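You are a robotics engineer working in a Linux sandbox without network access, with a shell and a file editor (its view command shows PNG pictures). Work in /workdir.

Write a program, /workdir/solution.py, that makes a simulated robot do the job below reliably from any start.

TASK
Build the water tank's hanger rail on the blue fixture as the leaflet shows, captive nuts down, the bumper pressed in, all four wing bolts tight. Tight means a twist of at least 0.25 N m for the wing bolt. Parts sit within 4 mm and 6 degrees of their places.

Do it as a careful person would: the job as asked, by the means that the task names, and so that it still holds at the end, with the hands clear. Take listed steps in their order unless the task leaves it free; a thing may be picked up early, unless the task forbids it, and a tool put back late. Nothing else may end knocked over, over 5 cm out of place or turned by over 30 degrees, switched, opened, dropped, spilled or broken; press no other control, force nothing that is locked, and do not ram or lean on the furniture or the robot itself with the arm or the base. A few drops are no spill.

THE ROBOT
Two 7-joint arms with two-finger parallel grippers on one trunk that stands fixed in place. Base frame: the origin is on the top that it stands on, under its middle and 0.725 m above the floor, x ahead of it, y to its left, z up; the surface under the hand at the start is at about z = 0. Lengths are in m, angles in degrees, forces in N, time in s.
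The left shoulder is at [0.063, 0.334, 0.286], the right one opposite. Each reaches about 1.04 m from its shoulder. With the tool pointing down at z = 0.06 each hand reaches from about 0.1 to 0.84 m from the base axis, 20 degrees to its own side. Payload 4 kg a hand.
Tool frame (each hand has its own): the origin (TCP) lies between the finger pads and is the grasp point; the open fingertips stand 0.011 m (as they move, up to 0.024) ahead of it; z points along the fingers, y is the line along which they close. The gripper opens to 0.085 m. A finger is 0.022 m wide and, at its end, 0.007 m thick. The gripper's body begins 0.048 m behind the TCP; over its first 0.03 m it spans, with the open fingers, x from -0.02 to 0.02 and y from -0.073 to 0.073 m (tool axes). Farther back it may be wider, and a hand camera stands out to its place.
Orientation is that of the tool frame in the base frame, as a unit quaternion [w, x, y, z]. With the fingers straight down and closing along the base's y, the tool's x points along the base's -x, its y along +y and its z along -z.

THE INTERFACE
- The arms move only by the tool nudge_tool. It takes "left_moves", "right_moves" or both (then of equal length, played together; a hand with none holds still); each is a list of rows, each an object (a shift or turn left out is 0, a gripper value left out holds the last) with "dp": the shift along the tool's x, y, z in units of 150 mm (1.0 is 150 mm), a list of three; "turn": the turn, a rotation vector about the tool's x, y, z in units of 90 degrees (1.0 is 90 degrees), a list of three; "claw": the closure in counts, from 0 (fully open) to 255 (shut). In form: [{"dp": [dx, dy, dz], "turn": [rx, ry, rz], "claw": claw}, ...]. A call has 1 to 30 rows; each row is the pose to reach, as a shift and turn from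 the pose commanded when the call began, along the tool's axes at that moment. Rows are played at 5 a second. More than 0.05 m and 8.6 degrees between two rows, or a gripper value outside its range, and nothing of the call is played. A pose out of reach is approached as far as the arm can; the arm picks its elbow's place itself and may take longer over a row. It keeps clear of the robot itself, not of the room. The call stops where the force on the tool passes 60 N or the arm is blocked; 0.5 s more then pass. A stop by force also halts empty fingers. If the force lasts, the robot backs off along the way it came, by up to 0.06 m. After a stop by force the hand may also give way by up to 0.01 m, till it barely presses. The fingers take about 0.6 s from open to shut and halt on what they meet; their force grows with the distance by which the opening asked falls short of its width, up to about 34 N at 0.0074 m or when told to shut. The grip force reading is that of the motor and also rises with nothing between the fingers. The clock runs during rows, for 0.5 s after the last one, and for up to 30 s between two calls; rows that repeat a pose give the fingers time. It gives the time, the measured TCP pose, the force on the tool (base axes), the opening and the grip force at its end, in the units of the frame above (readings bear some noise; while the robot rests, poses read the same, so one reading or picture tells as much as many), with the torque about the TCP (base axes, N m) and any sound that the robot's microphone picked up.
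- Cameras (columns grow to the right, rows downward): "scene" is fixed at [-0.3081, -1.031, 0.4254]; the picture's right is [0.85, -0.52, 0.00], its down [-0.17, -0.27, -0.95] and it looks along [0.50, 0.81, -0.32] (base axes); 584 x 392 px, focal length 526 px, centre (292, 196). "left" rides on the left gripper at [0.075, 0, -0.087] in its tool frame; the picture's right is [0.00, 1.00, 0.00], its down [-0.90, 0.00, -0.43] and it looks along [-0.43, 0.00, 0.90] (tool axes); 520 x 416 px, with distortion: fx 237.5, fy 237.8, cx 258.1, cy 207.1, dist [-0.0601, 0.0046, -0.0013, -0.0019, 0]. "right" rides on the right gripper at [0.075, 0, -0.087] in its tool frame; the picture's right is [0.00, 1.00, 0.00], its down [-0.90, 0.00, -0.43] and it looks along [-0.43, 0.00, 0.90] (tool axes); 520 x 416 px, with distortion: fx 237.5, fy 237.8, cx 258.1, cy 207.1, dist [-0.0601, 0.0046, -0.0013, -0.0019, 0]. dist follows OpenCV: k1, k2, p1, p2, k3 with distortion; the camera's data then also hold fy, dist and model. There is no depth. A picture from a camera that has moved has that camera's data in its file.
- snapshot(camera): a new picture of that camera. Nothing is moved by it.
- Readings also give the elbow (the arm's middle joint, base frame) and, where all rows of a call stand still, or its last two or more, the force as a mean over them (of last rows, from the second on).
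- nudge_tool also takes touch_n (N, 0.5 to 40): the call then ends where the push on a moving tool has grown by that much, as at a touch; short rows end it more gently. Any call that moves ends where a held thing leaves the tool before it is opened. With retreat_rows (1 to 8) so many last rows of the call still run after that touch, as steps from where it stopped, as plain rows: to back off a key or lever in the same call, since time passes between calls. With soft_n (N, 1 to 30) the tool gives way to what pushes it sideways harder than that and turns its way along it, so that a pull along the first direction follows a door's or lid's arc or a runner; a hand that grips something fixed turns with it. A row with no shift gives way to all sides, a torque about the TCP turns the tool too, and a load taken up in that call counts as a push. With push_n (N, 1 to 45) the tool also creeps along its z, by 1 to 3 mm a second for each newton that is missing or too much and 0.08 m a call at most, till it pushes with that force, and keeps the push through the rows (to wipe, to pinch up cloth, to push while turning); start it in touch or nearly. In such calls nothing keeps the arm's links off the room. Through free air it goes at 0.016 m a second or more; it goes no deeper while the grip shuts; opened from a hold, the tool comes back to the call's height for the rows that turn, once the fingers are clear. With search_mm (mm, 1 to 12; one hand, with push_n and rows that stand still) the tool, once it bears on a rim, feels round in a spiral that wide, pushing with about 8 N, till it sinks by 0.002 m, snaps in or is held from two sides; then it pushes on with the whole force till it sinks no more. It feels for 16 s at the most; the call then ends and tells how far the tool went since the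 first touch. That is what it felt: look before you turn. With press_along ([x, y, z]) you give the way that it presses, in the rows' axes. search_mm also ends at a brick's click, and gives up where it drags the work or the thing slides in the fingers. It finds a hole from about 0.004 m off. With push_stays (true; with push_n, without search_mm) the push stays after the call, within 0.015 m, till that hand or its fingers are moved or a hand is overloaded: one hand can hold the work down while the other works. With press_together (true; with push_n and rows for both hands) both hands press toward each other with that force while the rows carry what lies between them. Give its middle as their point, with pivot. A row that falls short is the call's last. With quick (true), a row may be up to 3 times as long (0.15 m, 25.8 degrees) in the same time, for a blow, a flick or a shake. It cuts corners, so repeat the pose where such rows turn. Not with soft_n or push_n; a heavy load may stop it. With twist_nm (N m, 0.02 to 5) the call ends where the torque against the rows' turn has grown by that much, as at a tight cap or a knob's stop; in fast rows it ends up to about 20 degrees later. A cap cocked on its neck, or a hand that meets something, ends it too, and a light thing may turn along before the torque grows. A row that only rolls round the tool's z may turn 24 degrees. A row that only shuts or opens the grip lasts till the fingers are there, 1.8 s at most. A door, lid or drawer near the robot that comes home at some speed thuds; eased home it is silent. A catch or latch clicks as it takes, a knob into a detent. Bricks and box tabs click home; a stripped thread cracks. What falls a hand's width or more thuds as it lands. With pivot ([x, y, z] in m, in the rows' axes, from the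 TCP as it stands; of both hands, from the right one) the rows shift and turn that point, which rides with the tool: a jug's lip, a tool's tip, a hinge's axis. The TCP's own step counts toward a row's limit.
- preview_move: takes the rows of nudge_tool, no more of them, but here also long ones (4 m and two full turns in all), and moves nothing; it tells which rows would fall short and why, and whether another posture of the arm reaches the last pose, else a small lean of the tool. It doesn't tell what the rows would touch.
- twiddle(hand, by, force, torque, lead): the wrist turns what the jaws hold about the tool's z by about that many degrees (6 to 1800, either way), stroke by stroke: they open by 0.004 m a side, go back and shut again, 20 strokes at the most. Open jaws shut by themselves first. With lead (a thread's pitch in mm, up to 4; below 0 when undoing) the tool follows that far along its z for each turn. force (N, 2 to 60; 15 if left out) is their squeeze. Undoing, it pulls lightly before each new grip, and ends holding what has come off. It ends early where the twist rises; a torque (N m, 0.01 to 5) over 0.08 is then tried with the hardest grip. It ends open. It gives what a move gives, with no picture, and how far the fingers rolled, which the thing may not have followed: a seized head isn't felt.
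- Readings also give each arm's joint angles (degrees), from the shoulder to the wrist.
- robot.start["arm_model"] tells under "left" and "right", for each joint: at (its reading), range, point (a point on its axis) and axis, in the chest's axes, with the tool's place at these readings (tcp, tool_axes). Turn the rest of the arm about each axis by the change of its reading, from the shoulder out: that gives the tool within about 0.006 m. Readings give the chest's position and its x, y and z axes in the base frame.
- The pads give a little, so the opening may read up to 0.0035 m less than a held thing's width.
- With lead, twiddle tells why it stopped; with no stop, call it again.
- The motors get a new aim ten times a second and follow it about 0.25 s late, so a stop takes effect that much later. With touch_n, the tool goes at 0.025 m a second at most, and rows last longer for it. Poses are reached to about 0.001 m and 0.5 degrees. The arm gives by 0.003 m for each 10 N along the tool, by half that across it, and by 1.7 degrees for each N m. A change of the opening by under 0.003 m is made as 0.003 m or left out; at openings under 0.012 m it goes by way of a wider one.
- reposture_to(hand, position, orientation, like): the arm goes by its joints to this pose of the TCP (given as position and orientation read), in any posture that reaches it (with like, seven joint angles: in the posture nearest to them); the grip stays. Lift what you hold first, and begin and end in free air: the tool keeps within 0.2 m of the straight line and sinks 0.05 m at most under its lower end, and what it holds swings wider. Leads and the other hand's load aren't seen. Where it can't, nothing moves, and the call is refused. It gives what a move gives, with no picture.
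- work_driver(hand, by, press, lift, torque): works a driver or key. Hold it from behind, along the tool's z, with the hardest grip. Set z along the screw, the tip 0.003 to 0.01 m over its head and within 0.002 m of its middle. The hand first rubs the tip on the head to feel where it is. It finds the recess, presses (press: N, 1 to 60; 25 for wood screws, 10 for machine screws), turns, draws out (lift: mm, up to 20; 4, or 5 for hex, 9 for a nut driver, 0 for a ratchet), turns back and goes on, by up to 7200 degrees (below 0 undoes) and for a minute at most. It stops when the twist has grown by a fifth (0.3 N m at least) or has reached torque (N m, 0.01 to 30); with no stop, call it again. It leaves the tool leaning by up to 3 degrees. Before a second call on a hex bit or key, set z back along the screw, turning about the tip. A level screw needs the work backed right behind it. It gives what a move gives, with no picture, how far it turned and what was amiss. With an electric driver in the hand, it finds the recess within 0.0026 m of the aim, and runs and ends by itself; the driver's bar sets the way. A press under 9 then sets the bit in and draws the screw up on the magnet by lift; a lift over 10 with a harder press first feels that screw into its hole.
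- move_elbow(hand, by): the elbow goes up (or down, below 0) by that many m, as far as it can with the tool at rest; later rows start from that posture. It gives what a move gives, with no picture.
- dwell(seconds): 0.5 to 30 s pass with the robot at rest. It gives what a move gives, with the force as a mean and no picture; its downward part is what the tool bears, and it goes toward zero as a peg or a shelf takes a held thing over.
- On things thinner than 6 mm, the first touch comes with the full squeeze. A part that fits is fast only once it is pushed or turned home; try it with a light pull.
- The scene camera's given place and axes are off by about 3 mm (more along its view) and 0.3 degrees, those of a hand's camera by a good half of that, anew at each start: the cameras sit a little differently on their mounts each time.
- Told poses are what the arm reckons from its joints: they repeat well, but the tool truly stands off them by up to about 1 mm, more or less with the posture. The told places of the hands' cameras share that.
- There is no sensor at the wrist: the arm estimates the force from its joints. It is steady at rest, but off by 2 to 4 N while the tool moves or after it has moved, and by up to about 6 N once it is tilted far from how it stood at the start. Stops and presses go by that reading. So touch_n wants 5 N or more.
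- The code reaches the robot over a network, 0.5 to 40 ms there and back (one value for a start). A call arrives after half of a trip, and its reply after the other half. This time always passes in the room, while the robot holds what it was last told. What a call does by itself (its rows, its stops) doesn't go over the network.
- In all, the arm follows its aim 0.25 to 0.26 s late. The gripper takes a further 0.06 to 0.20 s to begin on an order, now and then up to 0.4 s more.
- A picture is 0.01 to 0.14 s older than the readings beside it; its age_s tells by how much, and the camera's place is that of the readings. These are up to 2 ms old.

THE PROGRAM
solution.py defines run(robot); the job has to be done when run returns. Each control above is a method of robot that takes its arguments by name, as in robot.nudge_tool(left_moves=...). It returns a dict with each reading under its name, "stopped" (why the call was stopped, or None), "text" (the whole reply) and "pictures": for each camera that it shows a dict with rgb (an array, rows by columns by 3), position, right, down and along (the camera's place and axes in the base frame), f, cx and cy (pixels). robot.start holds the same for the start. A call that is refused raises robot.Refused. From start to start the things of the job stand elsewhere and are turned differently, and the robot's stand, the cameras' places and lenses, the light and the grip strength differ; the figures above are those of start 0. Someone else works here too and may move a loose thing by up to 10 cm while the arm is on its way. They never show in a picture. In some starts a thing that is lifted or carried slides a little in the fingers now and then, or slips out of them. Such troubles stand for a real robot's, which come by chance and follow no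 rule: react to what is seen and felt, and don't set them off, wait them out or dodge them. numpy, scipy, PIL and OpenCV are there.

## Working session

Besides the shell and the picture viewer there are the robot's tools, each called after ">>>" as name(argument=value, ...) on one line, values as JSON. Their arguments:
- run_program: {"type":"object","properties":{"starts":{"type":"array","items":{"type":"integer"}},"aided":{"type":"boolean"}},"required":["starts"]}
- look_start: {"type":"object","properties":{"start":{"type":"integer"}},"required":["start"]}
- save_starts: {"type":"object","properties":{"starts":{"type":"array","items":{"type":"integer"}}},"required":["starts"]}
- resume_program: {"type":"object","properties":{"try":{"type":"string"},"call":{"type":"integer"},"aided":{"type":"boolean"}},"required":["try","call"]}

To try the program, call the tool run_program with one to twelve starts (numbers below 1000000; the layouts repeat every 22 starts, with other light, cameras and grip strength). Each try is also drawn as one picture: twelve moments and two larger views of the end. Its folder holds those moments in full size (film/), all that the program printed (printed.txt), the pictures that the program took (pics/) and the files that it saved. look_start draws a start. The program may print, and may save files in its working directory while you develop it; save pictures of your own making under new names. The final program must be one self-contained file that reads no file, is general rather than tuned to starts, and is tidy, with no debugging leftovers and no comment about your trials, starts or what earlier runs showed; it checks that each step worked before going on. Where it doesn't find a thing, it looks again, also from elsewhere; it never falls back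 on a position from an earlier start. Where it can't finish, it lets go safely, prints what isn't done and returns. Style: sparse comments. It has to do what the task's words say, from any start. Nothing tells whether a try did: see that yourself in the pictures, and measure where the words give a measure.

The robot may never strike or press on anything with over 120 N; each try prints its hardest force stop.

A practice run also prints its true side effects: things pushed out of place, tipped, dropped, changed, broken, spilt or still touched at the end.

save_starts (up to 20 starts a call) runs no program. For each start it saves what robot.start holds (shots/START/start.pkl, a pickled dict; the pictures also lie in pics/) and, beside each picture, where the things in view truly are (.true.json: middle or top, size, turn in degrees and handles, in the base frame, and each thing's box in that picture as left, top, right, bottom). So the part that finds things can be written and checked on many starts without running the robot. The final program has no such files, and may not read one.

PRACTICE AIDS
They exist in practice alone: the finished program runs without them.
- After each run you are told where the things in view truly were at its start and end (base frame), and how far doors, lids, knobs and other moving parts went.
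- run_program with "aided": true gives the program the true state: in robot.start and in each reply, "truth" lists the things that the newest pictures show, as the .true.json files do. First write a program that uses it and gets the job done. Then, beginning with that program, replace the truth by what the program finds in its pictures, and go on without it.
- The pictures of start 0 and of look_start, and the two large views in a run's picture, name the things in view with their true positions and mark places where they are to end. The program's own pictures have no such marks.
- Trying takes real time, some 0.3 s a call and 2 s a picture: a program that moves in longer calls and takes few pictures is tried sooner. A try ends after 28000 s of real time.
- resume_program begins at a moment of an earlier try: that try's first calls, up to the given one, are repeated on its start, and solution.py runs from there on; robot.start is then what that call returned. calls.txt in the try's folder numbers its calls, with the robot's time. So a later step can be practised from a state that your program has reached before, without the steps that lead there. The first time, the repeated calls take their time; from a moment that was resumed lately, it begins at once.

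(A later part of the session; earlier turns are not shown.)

```bash
cd /workdir && cat dev/job.py
```

```text
# ---------------------------------------------------------------- handling

# The leaflet's steps: the kind, its places along the fixture and the height of its seat; then how far above the
# seat it first meets something, is let go, and may still be let go if it catches (mm).
Step = collections.namedtuple('Step', 'kind places height entry drop leeway')
STEPS = [Step(PLATE, NESTS, 41, 28, 2, 4), Step(RAIL, (0,), 46, 23, 2, 4), Step(BUMPER, (0,), 49, 6, -4, 1.7),
         Step(PAD, (-90, 90), 49, 20, 2, 4), Step(BRACKET, (-90, 90), 57, 12, 2, 4),
         Step(BUSH, NESTS, 61, 11, 13, 15), Step(BOLT, NESTS, 78, 28, 4.5, 12)]
STEP_OF = {step.kind: step for step in STEPS}
SOCKETS = {BUMPER: RAIL, BRACKET: PAD, BUSH: BRACKET, BOLT: BUSH}
PITCH, BOLT_TAKEN, BOLT_DOWN = 0.0015, 0.077, 0.069
WIDE_REACH, CLOSE_REACH = (6, 4, 3, 2, 1.5, 1.5), (2, 1.5, 1.5)


class Stuck(Exception):
    """The job can't go on."""


def refit(cell, thing, views, spread=LEVEL, about=None):
    """The pose near the known one that suits the pictures best, and the share of its edges that are met."""
    kind, views = thing.kind, [cell.seen_by(view, thing) for view in views]
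    spread = spread if kind.period or tilt_of(thing.T) > 10 else spread[:5] + (0,)
    widest = np.argsort(spread, kind='stable')[-3:]
    grid = [(1.5 * s, 0.7 if k < 3 else 1) if k in widest else (0, 0) for k, s in enumerate(spread)]
    starts = (thing.T, WIDE_REACH), (thing.T, CLOSE_REACH), (hunt(kind, thing.T, views, grid, about), CLOSE_REACH)
    fits = [fit(kind, T, views, spread, reaches, about) for T, reaches in starts]
    T, met = max(fits, key=lambda f: f[1] - 10 * gap(f[0], thing.T)[0])
    note('refit', thing, T, met, 0)
    return T, met


def confirm(cell, thing, view):
    """Correct where a part lies; raises Trouble if it isn't about where it was."""
    upright = tilt_of(thing.T) < 0.5
    spread = (3, 3, 1, 2, 2, 8) if view.arm.other.held else LEVEL if upright else (2, 2, 0.5, 1, 1, 2)
    T, met = refit(cell, thing, [view], spread, pose(thing.middle))
    far, angle = gap(T, thing.T)
    if met < (0.6 if upright and not view.arm.other.held else 0.45):
        thing.lost = True
        raise Trouble(f'a {thing.kind.name} is not where it should be')
    thing.T = T
    if (far > 0.006 or angle > 8) and not view.arm.other.held:
        raise Trouble(f'a {thing.kind.name} has shifted')


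def seek(cell, thing):
    """Find a part that was moved or has slipped from the fingers, however it lies."""
    kind, last = thing.kind, thing.middle
    known = [other for other in cell.things if not other.lost]

    def worth(find):
        middle = apply(find[0], kind.middle)
        return (find[1] - 0.06 * ramp(np.linalg.norm((middle - last)[:2]), 0.01, 0.1)
                - 0.12 * sum(np.linalg.norm(middle - miss) < 0.012 for miss in thing.misses))

    def pictures(point, far):
        with contextlib.suppress(Trouble):
            return cell.views_round(point, far)
        return []

    y = cell.fixture.T[1, 3]
    stations = [np.array([x, y + dy, 0]) for x in (0.1, 0.32) for dy in (-0.45, -0.22, 0, 0.22, 0.45)]
    found = [(thing.T, 0.0)]
    for point in [last * (1, 1, 0)] + sorted(stations, key=lambda station: np.linalg.norm(station - last)):
        views = pictures(point, 0.3)
        if not views:
            continue
        hints = [locate(kind, views, known, middle) for middle in suspects(kind, views, known, point, 10)]
        hints.append(locate(kind, views, known, last, [thing.T]))
        tried = []
        for T, met in sorted(hints, key=worth, reverse=True):
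            middle = apply(T, kind.middle)
            if met < 0.42 or len(tried) == 3 or any(np.linalg.norm(middle - other) < 0.015 for other in tried):
                continue
            note('suspect', kind, T, met, len(views))
            tried.append(middle)
            close = pictures(middle, max(0.17 + 0.7 * kind.half.max(), 0.24 - middle[2]))
            found.append(locate(kind, close if len(close) > 1 else close + views, known, middle, [T]))
            note('found', kind, *found[-1], len(close))
            if worth(found[-1]) > 0.68:
                break
        if max(map(worth, found)) > 0.52:
            break
    T, met = max(found, key=worth)
    if met < 0.5:
        raise Stuck(f'a {kind.name} was not found again')
    thing.T, thing.seen, thing.lost, thing.strayed = T, T[:3, 3], False, True


def hover(plan):
    """Bring the open hand over a part and take a picture."""
    arm = plan.arm
    if not arm.other.held:
        arm.other.park()
    arm.jaws(plan.grip.wide)
    arm.travel(plan.start)
    arm.move(shifted(plan.thing.T @ plan.hold, HOVER * UP))
    return arm.look()


def pinch(plan, aim):
    """Come down to the tool pose `aim` and shut the fingers; they leave again unless they meet what they should."""
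    arm, grip = plan.arm, plan.grip
    arm.move(shifted(aim, 0.022 * way_up(aim)))
    try:
        arm.move(aim, step=0.004, touch_n=10)
        if not -0.004 < arm.jaws(0) - grip.width < 0.0025 or arm.width < 0.002:
            raise Trouble(f'the fingers missed a {plan.thing.kind.name}')
    except Trouble:
        arm.jaws(grip.wide)
        arm.line(shifted(arm.tool, HOVER * way_up(aim)), step=0.015)
        raise


def take(cell, plan):
    """Grip a part, on the table or in the other hand, and lift it a little."""
    thing, arm = plan.thing, plan.arm
    giver = arm.other if arm.other.held else None
    confirm(cell, thing, hover(plan))
    try:
        pinch(plan, thing.T @ plan.hold)
    except Trouble:
        thing.lost = not giver
        thing.misses.append(thing.middle)
        raise
    carried = inv(plan.hold)
    carried[[0, 2], 3] = (inv(arm.tool) @ thing.T)[[0, 2], 3]
    if giver:
        giver.release(giver.span + 0.012)
    arm.held, arm.carried, arm.span, thing.misses = thing, carried, plan.grip.width, []
    arm.move(shifted(arm.aim, HOVER * UP), step=0.015)
    if giver:
        giver.line(giver.tool @ pose((0, 0, -0.09)))
        with contextlib.suppress(Trouble):
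            giver.park()


def check_hold(cell, plan, view, doubt):
    """Allow for a held part having slid; returns the camera's error across the fingers, where it can't slide."""
    thing, arm = plan.thing, plan.arm
    pads = apply(thing.T, (plan.grip.along, 0, (plan.grip.low + plan.grip.high) / 2))
    about = flat(*pads, math.degrees(math.atan2(view.tool[0, 1], -view.tool[1, 1])))
    shown = Thing(SQUEEZED_PAD, thing.T) if thing.kind is PAD else thing
    near, before = refit(cell, shown, [view], (0.7, 0.7, 0.7, 0, 1, 0), about)
    T, met = refit(cell, shown, [view], (3, 0.7, 5, 0, 5, 0) if doubt else (0.7, 0.7, 5, 0, 1, 0), about)
    error = view.tool[:3, 1] * ((near - thing.T)[:3, 3] @ view.tool[:3, 1]) * (before > 0.8)
    plain = met > before + 0.2 and gap(T, thing.T)[0] > 0.0025 and thing.kind is not BOLT
    if met > 0.7 and (plain or doubt and met > before + 0.08):
        note('SLID', thing.kind.name, *gap(T, thing.T))
        thing.T, arm.carried = T, inv(view.tool) @ T
    return error


def socket_offset(cell, plan, view, error):
    """How far the hole that a part goes into lies off its nominal place."""
    holders = [thing for thing in cell.of(SOCKETS.get(plan.thing.kind)) if thing.seated]
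    if not holders or plan.goal[2, 3] < 0.045:
        return np.zeros(3)
    holder = min(holders, key=lambda thing: gap(thing.T, plan.goal)[0])
    T, met = refit(cell, holder, [view], (1.5, 1.5, 0, 0, 0, 1))
    if holder.kind is BUSH and not holder.trusted and (met < 0.45 or met > 0.75 and gap(T, holder.T)[0] > 0.0025):
        holder.seated, holder.lost, holder.trusted = False, True, True
        cell.reviewed.clear()
        raise Trouble('a bush is not in its place')
    return (T @ inv(holder.T) @ plan.goal - plan.goal)[:3, 3] - error if met > 0.7 else np.zeros(3)


def nut_offset(cell, goal):
    """How far the nut under a bolt's seat was seen off its nominal place."""
    offsets = [(plate.seen - goal[:3, 3]) * (1, 1, 0) for plate in cell.of(PLATE) if plate.seated]
    return next((0.7 * offset for offset in offsets if np.linalg.norm(offset) < 0.004), np.zeros(3))


def lower(arm, aim, socket, step):
    """Bring the held part down by way of its socket toward the tool pose `aim`; it feels for the hole if it catches."""
    entry, drop, leeway = np.array(step[3:]) / 1000
    arm.move(shifted(aim, socket + (drop if drop > entry else entry + 0.004) * UP), step=0.005, touch_n=10)
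    if drop < entry:
        arm.line(shifted(aim, drop * UP), step=0.002, touch_n=8)
    note('short', arm.tool[2, 3] - aim[2, 3])
    if arm.tool[2, 3] - aim[2, 3] < leeway:
        return True
    arm.press(10, search_mm=4)
    note('searched', arm.tool[2, 3] - aim[2, 3])
    return arm.tool[2, 3] - aim[2, 3] < max(leeway, np.clip(entry - 0.003, 0.004, 0.009))


def put(cell, plan, step):
    """Set the held part down at its goal and see that it lies there."""
    thing, arm, kind = plan.thing, plan.arm, plan.thing.kind
    arm.travel(plan.end)
    for attempt in range(3):
        arm.move(shifted(plan.goal @ inv(arm.carried), max(HOVER, step.entry / 1000 + 0.02) * UP))
        view = arm.look()
        seen = socket_offset(cell, plan, view, check_hold(cell, plan, view, attempt > 0))
        first, last = (0 * seen if kind is BRACKET else seen), (nut_offset(cell, plan.goal) if kind is BOLT else seen)
        if lower(arm, shifted(plan.goal, last) @ inv(arm.carried), first - last, step):
            break
    else:
        raise Trouble(f'a {kind.name} does not go into its place')
    if kind is BUMPER and plan.goal[2, 3] > 0.045 and not thing.finished:
        arm.press(45, 8)
    arm.release(plan.grip.loose)
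    thing.T, thing.started = plan.goal, False
    arm.line(shifted(arm.aim, (HOVER - max(step.drop, 0) / 1000) * UP), step=0.015)
    if not lies_right(cell, thing, [arm.look()]) and not lies_right(cell, thing, cell.views_round(thing.T[:3, 3], 0.2)):
        thing.lost = True
        cell.reviewed.clear()
        raise Trouble(f'a {kind.name} does not lie right')


def lies_right(cell, thing, views):
    """Whether the pictures show a part level at the place where it is thought to be."""
    sway = min(6, math.degrees(0.002 / thing.kind.half.max()))
    T, met = refit(cell, thing, views, (2, 2, 1.5, sway, sway, 2), pose(thing.middle))
    thing.seen = T[:3, 3]
    return met > 0.6 and in_seat(thing.kind, T, [thing.T])


def transfer(cell, plan, step):
    """Take a part to its goal; if it can't be set down there, it goes back or to a spare place."""
    thing, source = plan.thing, plan.thing.T
    guided = step._replace(drop=-4, leeway=1.7)
    unusual = aside(source, plan.goal) < 0.01 or plan.goal[2, 3] < step.height / 1000 - 0.004
    try:
        take(cell, plan)
        put(cell, plan, guided if unusual else step)
    except Trouble:
        thing.failed.append((plan.arm.name, plan.lean))
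        if plan.arm.held:
            note('BACK', traceback.format_exc().splitlines()[-1])
            ways = (plan_put(plan, T, cell.obstacles(thing)) for T in cell.spare_places(thing))
            back = min(filter(None, ways), key=lambda p: gap(p.goal, source)[0], default=None)
            put(cell, back or plan._replace(goal=source, end=plan.start), guided._replace(entry=30))
            thing.lost = thing.strayed
        raise


def hand_over(cell, pick, plan, step):
    """Turn a part upright with one hand and take it on with the other."""
    thing, arm, source = pick.thing, pick.arm, pick.thing.T
    try:
        take(cell, pick)
        arm.travel(pick.end)
        arm.move(pick.goal @ inv(arm.carried))
        transfer(cell, plan, step)
    except Trouble:
        thing.failed.append((arm.name, pick.lean))
        if arm.held:
            arm.other.park()
            arm.travel(pick.start)
            arm.move(shifted(source @ pick.hold, HOVER * UP))
            arm.line(source @ pick.hold, step=0.004, touch_n=8)
            arm.release(pick.grip.wide)
            thing.lost = True
        raise


def draw_clear(cell, draw):
    thing, arm = draw.thing, draw.arm
    arm.other.park()
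    arm.jaws(draw.width)
    arm.travel(draw.start)
    arm.move(shifted(draw.tool, HOVER * UP))
    was = thing.T
    confirm(cell, thing, arm.look())
    aim = shifted(draw.tool, thing.T[:3, 3] - was[:3, 3])
    arm.move(shifted(aim, 0.022 * UP))
    arm.move(aim, step=0.004, touch_n=10)
    arm.line(shifted(aim, draw.shift), step=0.004, touch_n=15)
    way = draw.shift / np.linalg.norm(draw.shift)
    thing.T = shifted(thing.T, way * max(0, (arm.tool - aim)[:3, 3] @ way - 0.004))
    arm.move(shifted(arm.tool, 0.08 * UP - 0.01 * way), step=0.015)
    thing.lost = thing.strayed
    if not thing.lost:
        view = arm.look()
        thing.T = hunt(thing.kind, thing.T, [view], [(12, 2), (12, 2), (0, 0), (0, 0), (0, 0), (24, 3)])
        confirm(cell, thing, view)


def seats(cell, step):
    return [cell.fixture.T @ pose((x / 1000, 0, step.height / 1000)) for x in step.places]


def aside(A, B):
    return np.linalg.norm((A - B)[:2, 3])


def open_seats(cell, step):
    return [T for T in seats(cell, step) if not any(t.seated and aside(t.T, T) < 0.01 for t in cell.of(step.kind))]


def in_seat(kind, T, places):
    """Whether a part at T sits in one of these seats."""
    askew = [abs(wrap(yaw_of(T) - yaw_of(S), 180)) if kind.period and kind is not BOLT else 0 for S in places]
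    deepest = 0.012 if kind is BOLT else 0.0032
    return any(aside(T, S) < 0.0035 and -deepest < T[2, 3] - S[2, 3] < 0.0032 and max(off, tilt_of(T)) < 5
               for S, off in zip(places, askew))


def move_some(cell, step, things, goals):
    """Move one of these parts to one of the goals or on its way there; tells whether there was a way."""
    plan = plan_direct(cell, things, goals)
    for thing in things:
        plan = plan or plan_relay(cell, thing, goals)
    if plan:
        note('plan', plan.thing, plan)
        transfer(cell, plan, step)
    for thing in things:
        if not plan and tilt_of(thing.T) > 35:
            for arm in cell.arms:
                arm.park()
            pick, plan = plan_hand_over(cell, thing, goals)
            if plan:
                note('plan', thing, pick), note('relay', thing, plan)
                hand_over(cell, pick, plan, step)
    if plan:
        plan.thing.seated = in_seat(step.kind, plan.goal, seats(cell, step))
    return bool(plan)


def find_again(cell, thing):
    cell.reviewed.discard(thing.kind)
    seek(cell, thing)
    thing.seated = in_seat(thing.kind, thing.T, open_seats(cell, STEP_OF[thing.kind]))
    cell.jolted |= thing.kind is not BOLT and not thing.seated and any(bolt.started for bolt in cell.of(BOLT))


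def in_the_way(cell, thing):
    """Whether a loose part on the stack hides a pad, or lies on a pad or bracket that has to be moved."""
    loose = [t for t in cell.things if t.kind in STEP_OF and not t.seated and over_stack(cell.fixture, t.middle)]
< truncated lines 334-369 >
... thing, cell.views_round(thing.T[:3, 3], 0.18)):
            thing.seated, thing.finished, thing.lost = False, False, True


def covered(cell, thing):
    """Whether a part of a later step is seated on this one."""
    return any(other.seated and other.T[2, 3] > thing.T[2, 3] + 0.002
               and aside(other.T, thing.T) < max(thing.kind.half.max(), other.kind.half.max()) for other in cell.things)


def review(cell, step):
    """See that all parts of a step are still seated; if one isn't, those under it are looked over too."""
    things = [thing for thing in cell.of(step.kind) if not covered(cell, thing)]
    if things:
        inspect(cell, things)
    cell.reviewed.add(step.kind)
    if any(thing.lost for thing in things):
        cell.reviewed.clear()
        cell.jolted |= step.kind in (PAD, BRACKET)


def square_up(cell, bracket):
    """Pinch a bracket together with its pad across their width, which brings their holes in line."""
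    bracket.finished = True
    pad = min(cell.of(PAD), key=lambda pad: aside(pad.T, bracket.T))
    plan = plan_pinch(cell, pad)
    if plan:
        note('square', plan.arm.name, plan.lean, plan.grip.along)
        T, met = refit(cell, bracket, [hover(plan)], (1.5, 1.5, 0, 0, 0, 1))
        if met > 0.55:
            pinch(plan, shifted(pad.T, 0.5 * (T - bracket.T)[:3, 3]) @ plan.hold)
            plan.arm.jaws(plan.grip.wide)
            plan.arm.line(shifted(plan.arm.aim, HOVER * UP), step=0.015)


def rock_down(cell, rise):
    """Take the rail by its sides, lift it off the plates by `rise`, and rock it round on the pins while pushing."""
    rail = cell.of(RAIL)[0]
    plan = plan_pinch(cell, rail)
    if plan:
        arm = plan.arm
        hover(plan)
        pinch(plan, shifted(rail.T, 0.005 * UP) @ plan.hold)
        start = arm.aim
        for height in (rise, rise, 0) if rise else ():
            arm.line(shifted(start, height * UP), step=0.003)
        axes = arm.aim[:3, :3].T @ rail.T[:3, :3]
        sways = [pose(axes @ (0.0025 * x, 0.0025 * y, 0), axes @ turn('x', 4 * y) @ axes.T) for x, y in circle(1, 12)]
        arm.play([np.eye(4)] * 3 + sways * 2 + [np.eye(4)] * 3, push_n=15, press_along=arm.down)
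        arm.jaws(plan.grip.wide)
        arm.line(shifted(arm.tool, HOVER * UP), step=0.015)


def push_on(cell, bumper, newtons):
    """Push on the bumper with shut fingers; returns how far they stop above the top of a seated one."""
    top = np.array([*bumper.T[:2, 3], seats(cell, STEP_OF[BUMPER])[0][2, 3] + 0.015 + tip_ahead(0)])
    tools = [pose(top + 0.002 * UP, pointing_down(yaw)) for yaw in ROUND]
    stances = [(best_stance(arm, tools, 0, cell.obstacles(bumper), arm.joints), arm) for arm in cell.arms]
    if not any(stance for stance, _ in stances):
        raise Trouble('the bumper is out of reach')
    (_, k, above), arm = min((s for s in stances if s[0]), key=lambda s: s[0][0])
    arm.other.park()
    arm.rise()
    arm.jaws(0)
    arm.travel(above)
    arm.move(shifted(tools[k], 0.014 * UP))
    arm.line(shifted(tools[k], -0.006 * UP), step=0.002, touch_n=8)
    arm.press(newtons, 10)
    proud = arm.tool[2, 3] - top[2]
    note('proud', proud)
    arm.line(shifted(arm.tool, HOVER * UP), step=0.015)
    return proud


def press_bumper(cell, bumper):
    """Press the bumper in; it is heard to snap."""
    inspect(cell, [bumper])
    if not bumper.lost:
        push_on(cell, bumper, 45)


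class Strokes:
    """A hand over a wing bolt that turns it clockwise, from the heading `first` on for half a turn at a time.

    The fingers stay SLOT apart and take the wings along after PLAY degrees, so that they don't rock the stack.
    """

    def __init__(self, arm, first, span, bolt):
        self.arm, self.first, self.span, self.bolt = arm, first, span, bolt
        self.wings = 0.0

    def turned(self):
        return 100 - wrap(yaw_of(self.arm.tool) - self.first + 100)

    def tool(self, turned, above=0.0):
        x, y, z = self.bolt.T[:3, 3]
        return flat(x, y, max(z, BOLT_DOWN) + above + 0.0015, self.first - turned) @ GRIPS[BOLT][0].tool(0, 0)

    def swing(self, turned, above=0.0):
        """Turn the open hand, and bring it back over the bolt."""
        if self.arm.roll(turned - self.turned()):
            raise Trouble('the hand met something beside a wing bolt')
        self.arm.move(self.tool(turned, above))

    def come_down(self, cell):
        """See how the wings stand, also if the bolt has been raised, and lower the open fingers beside them."""
        bolt, arm = self.bolt, self.arm
        views, fits = [], []
        for turned in (130, 50):
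            self.swing(turned, OVER_WINGS)
            views.append(cell.seen_by(arm.look(), bolt))
        for side, rise, span in ((1, 0, 4), (2.4, 2, 10)):
            if not fits or max(fits, key=lambda f: f[1])[1] < 0.58:
                grid = [(side, 1.2), (side, 1.2), (span, 2), (0, 0), (0, 0), (15, 5)]
                guesses = [hunt(BOLT, bolt.T @ flat(0, 0, rise / 1000, yaw), views, grid) for yaw in range(0, 180, 30)]
                fits += [fit(BOLT, T, views, (1, 1, 2, 1, 1, 5)) for T in guesses]
        T, met = max(fits, key=lambda f: f[1])
        note('wings', T, met, len(fits))
        if met < 0.45:
            bolt.seated, bolt.lost = False, True
            raise Trouble('a wing bolt is not in its place')
        rise = max(T[2, 3], BOLT_DOWN) - bolt.T[2, 3]
        bolt.proud = rise > 0.0035 and not (cell.settled or cell.jolted)
        if bolt.proud:
            raise Trouble('a wing bolt has been raised')
        if abs(rise) > 0.0035:
            bolt.T = shifted(bolt.T, rise * UP)
        for off in (0, 45, -45, 90):
            self.wings = (self.first - yaw_of(T) + off) % 180
            self.swing(self.wings, OVER_WINGS)
            with contextlib.suppress(Trouble):
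                return arm.move(self.tool(self.wings), step=0.005, touch_n=10)
            arm.move(self.tool(self.wings, OVER_WINGS))
        raise Trouble('the fingers do not get beside a wing bolt')

    def undo(self, turns):
        """Grip the wings and turn them back, by this many turns at the most."""
        for _ in range(int(2 * turns)):
            if self.arm.jaws(0) < 0.002:
                break
            self.arm.roll(-self.turned(), 15)
            self.arm.jaws(SWEEP)
            self.swing(180)

    def wiggle(self):
        """Work the slack bolt round in circles, which drags its nut off the rim and into the nest."""
        if self.arm.jaws(0) > 0.002:
            for radius in (0.004, 0.007):
                self.arm.play([pose((x, y, 0)) for x, y in circle(radius, 12)] * 2 + [np.eye(4)] * 2)

    def resists(self):
        """Turn on in small steps; tells whether the wings take the full twist or pry the fingers apart."""
        for _ in range(5):
            felt = self.bolt.twist = self.arm.torque[2]
            note("twist", felt, self.arm.width, self.arm.tool, self.bolt.T)
            if felt > (0.3 if self.arm.width > SLOT + 0.005 else 0.5):
                return True
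            if felt < 0.15 and self.arm.width < SLOT + 0.002 or self.turned() > self.span - 3:
                break
            self.arm.roll(5)
        return False

    def stroke(self, most, step, **options):
        """Turn the wings by `most` degrees or as far as the hand goes; returns how far, and why it was stopped."""
        bolt, arm, end = self.bolt, self.arm, min(self.span, 180 + PLAY)
        if self.turned() > end - 8:
            arm.jaws(SWEEP)
            self.wings -= 180
            self.swing(max(self.wings, 0))
        arm.jaws(SLOT)
        stopped = arm.roll(min(end, self.wings + PLAY + most) - self.turned(), step, **options)
        by = max(0, self.turned() - PLAY - self.wings)
        self.wings += by
        bolt.T = flat(*bolt.T[:3, 3] - PITCH * by / 360 * UP, self.first - self.wings)
        return by, stopped

    def catch(self):
        """Turn just till the thread takes and let go at once, since a stack that is still loose is easily jolted."""
        left = CATCH
        for _ in range(3):
            left -= self.stroke(left, 23, width=GRIPS[BOLT][0].wide)[0]
            if left < 10:
                return
        raise Trouble('a wing bolt does not turn')

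    def run_down(self):
        """Turn the wings till they resist."""
        for _ in range(26):
            above = self.bolt.T[2, 3] - BOLT_DOWN
            if above < -0.003:
                break
            if self.stroke(360, 7 if above < 0.001 else 20, twist_nm=0.35)[1]:
                self.arm.roll(4)
                if self.resists():
                    return
        raise Trouble('a wing bolt turns without getting tight')


@contextlib.contextmanager
def hand_on(cell, bolt):
    """Bring a hand down beside a bolt's wings, and take it away afterwards."""
    seat = min(seats(cell, STEP_OF[BOLT]), key=lambda T: gap(T, bolt.T)[0])
    bolt.T = flat(*(seat[:3, 3] + nut_offset(cell, seat))[:2], max(bolt.T[2, 3], BOLT_DOWN), yaw_of(bolt.T))
    plan = plan_strokes(cell, bolt)
    if not plan:
        raise Stuck('a wing bolt is out of reach')
    arm, first, span, above = plan
    arm.other.park()
    arm.jaws(GRIPS[BOLT][0].wide)
    arm.travel(above)
    strokes = Strokes(arm, first, span, bolt)
    try:
        strokes.come_down(cell)
        cell.settled = False
        yield strokes
    except Trouble:
        cell.jolted = True
        raise
    finally:
        arm.jaws(max(arm.width + 0.01, GRIPS[BOLT][0].wide))
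        arm.rise()


def start_thread(cell, bolt):
    """Start a bolt in its nut, after which it can't jump out while the others are worked on."""
    cell.reviewed.discard(BUSH)
    with hand_on(cell, bolt) as strokes:
        strokes.catch()
    bolt.started = True


def tighten(cell, bolt):
    with hand_on(cell, bolt) as strokes:
        strokes.run_down()
    bolt.proud = cell.jolted = bolt.T[2, 3] > BOLT_DOWN + 0.005
    if bolt.proud:
        raise Trouble('a wing bolt binds before it is down')
    bolt.finished = True


def free_nut(cell, bolt, lift):
    """Slacken a bolt of a stack that hangs `lift` too high, and feel with it for its nut's nest."""
    height = bolt.T[2, 3]
    bolt.freed += 1
    bolt.T = flat(*bolt.T[:2, 3], max(height, BOLT_DOWN + lift), yaw_of(bolt.T))
    try:
        with hand_on(cell, bolt) as strokes:
            if bolt.twist > 0.25 or height < BOLT_DOWN + 0.002:
                turns = float(np.clip((BOLT_TAKEN - height) / PITCH, 0, 2))
                bolt.twist, height = 0.0, height + turns * PITCH
                strokes.undo(turns)
            strokes.wiggle()
    finally:
        bolt.T = flat(*bolt.T[:2, 3], height, yaw_of(bolt.T))


def settle(cell, bumper):
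    """Push the stack down on the fixture. After a jolt it can hang on the pins, or by a nut on the rim of a nest."""
    cell.jolted = False
    bolts = [bolt for bolt in cell.of(BOLT) if bolt.seated and bolt.started]
    lift = push_on(cell, bumper, 20)
    for rise in (0,) if len(bolts) == len(NESTS) else (0.007, 0.01, 0.012):
        if lift >= 0.0015:
            for bolt in bolts:
                bolt.finished = False
            cell.reviewed.clear()
            rock_down(cell, rise)
            lift = push_on(cell, bumper, 20)
    cell.settled = -0.003 < lift < 0.0015
    if lift <= -0.003:
        inspect(cell, [bumper])
    elif cell.settled:
        for bolt in bolts:
            bolt.freed = 0
    elif any(bolt.freed < 2 for bolt in bolts):
        cell.jolted = True
        free_nut(cell, min(bolts, key=lambda bolt: (bolt.freed, not bolt.proud, aside(bolt.T, bumper.T))), lift)


FINISHES = {BUMPER: press_bumper, BRACKET: square_up, BOLT: tighten}


def next_task(cell):
    """The first thing that is left to do in the leaflet's order: an action, its subject and the tries it gets."""
    from_the_top = [thing for step in reversed(STEPS) for thing in cell.of(step.kind)]
    for thing in from_the_top:
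        if thing.lost:
            return find_again, thing, 14
    for thing in from_the_top:
        if in_the_way(cell, thing):
            return set_aside, thing, 6
    bumper = cell.of(BUMPER)[0]
    if cell.jolted and bumper.seated and bumper.finished:
        return settle, bumper, 20
    for step in STEPS:
        things = sorted(cell.of(step.kind), key=lambda thing: aside(thing.T, cell.fixture.T))
        for thing in things:
            if step.kind is BOLT and thing.seated and not thing.started:
                return start_thread, thing, 5
        if open_seats(cell, step):
            return move_one, step, 3 * len(step.places) + 12
        for thing in things:
            if step.kind in FINISHES and not thing.finished:
                return FINISHES[step.kind], thing, 6
        if step.kind in (PLATE, PAD, BRACKET, BUSH) and step.kind not in cell.reviewed:
            return review, step, 20
    return None if cell.settled else (settle, bumper, 20)


def let_go(arm):
    """Set down whatever the hand holds, right where it is, and lift the open hand."""
    if arm.held:
        arm.line(shifted(arm.tool, -arm.tool[2, 3] * UP), step=0.005, touch_n=8)
        arm.held.lost = True
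    arm.release(max(arm.width + 0.012, 0.02))
    arm.rise()


def build(cell):
    tries = collections.Counter()
    for task in iter(lambda: next_task(cell), None):
        action, subject, allowed = task
        tries[task] += 1
        if tries[task] > allowed:
            raise Stuck(f'too many tries with a {subject.kind.name}')
        checkpoint(cell)
        try:
            action(cell, subject)
        except (Trouble, cell.robot.Refused) as why:
            note('TROUBLE', why)
            print('Trying again:', why)
            for arm in cell.arms:
                if arm.held:
                    with contextlib.suppress(Trouble):
                        let_go(arm)


def left_undone(cell):
    def count(step, done):
        return len(step.places) - sum(getattr(thing, done) for thing in cell.of(step.kind))

    left = [(count(step, 'seated'), f'{step.kind.name} not in place') for step in STEPS]
    left += [(count(STEP_OF[BUMPER], 'finished'), 'bumper not pressed in'),
             (count(STEP_OF[BOLT], 'finished'), 'wing bolt not tight'),
             (int(not cell.settled), 'rail not down on the fixture')]
    return [f'{number} x {what}' for number, what in left if number]


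def run(robot):
    cell = Cell(robot)
    try:
        cell.survey()
        build(cell)
    except Exception as why:
        note('EXC', traceback.format_exc())
        print('Stopped:', why)
    for action, arm in itertools.product((let_go, Arm.park), cell.arms):
        with contextlib.suppress(Trouble, robot.Refused):
            action(arm)
    undone = left_undone(cell)
    if undone:
        print('Not done:', '; '.join(undone))
    else:
        twists = ', '.join(f'{bolt.twist:.2f}' for bolt in cell.of(BOLT))
        print(f'The hanger rail is built; its wing bolts took {twists} N m.')
```

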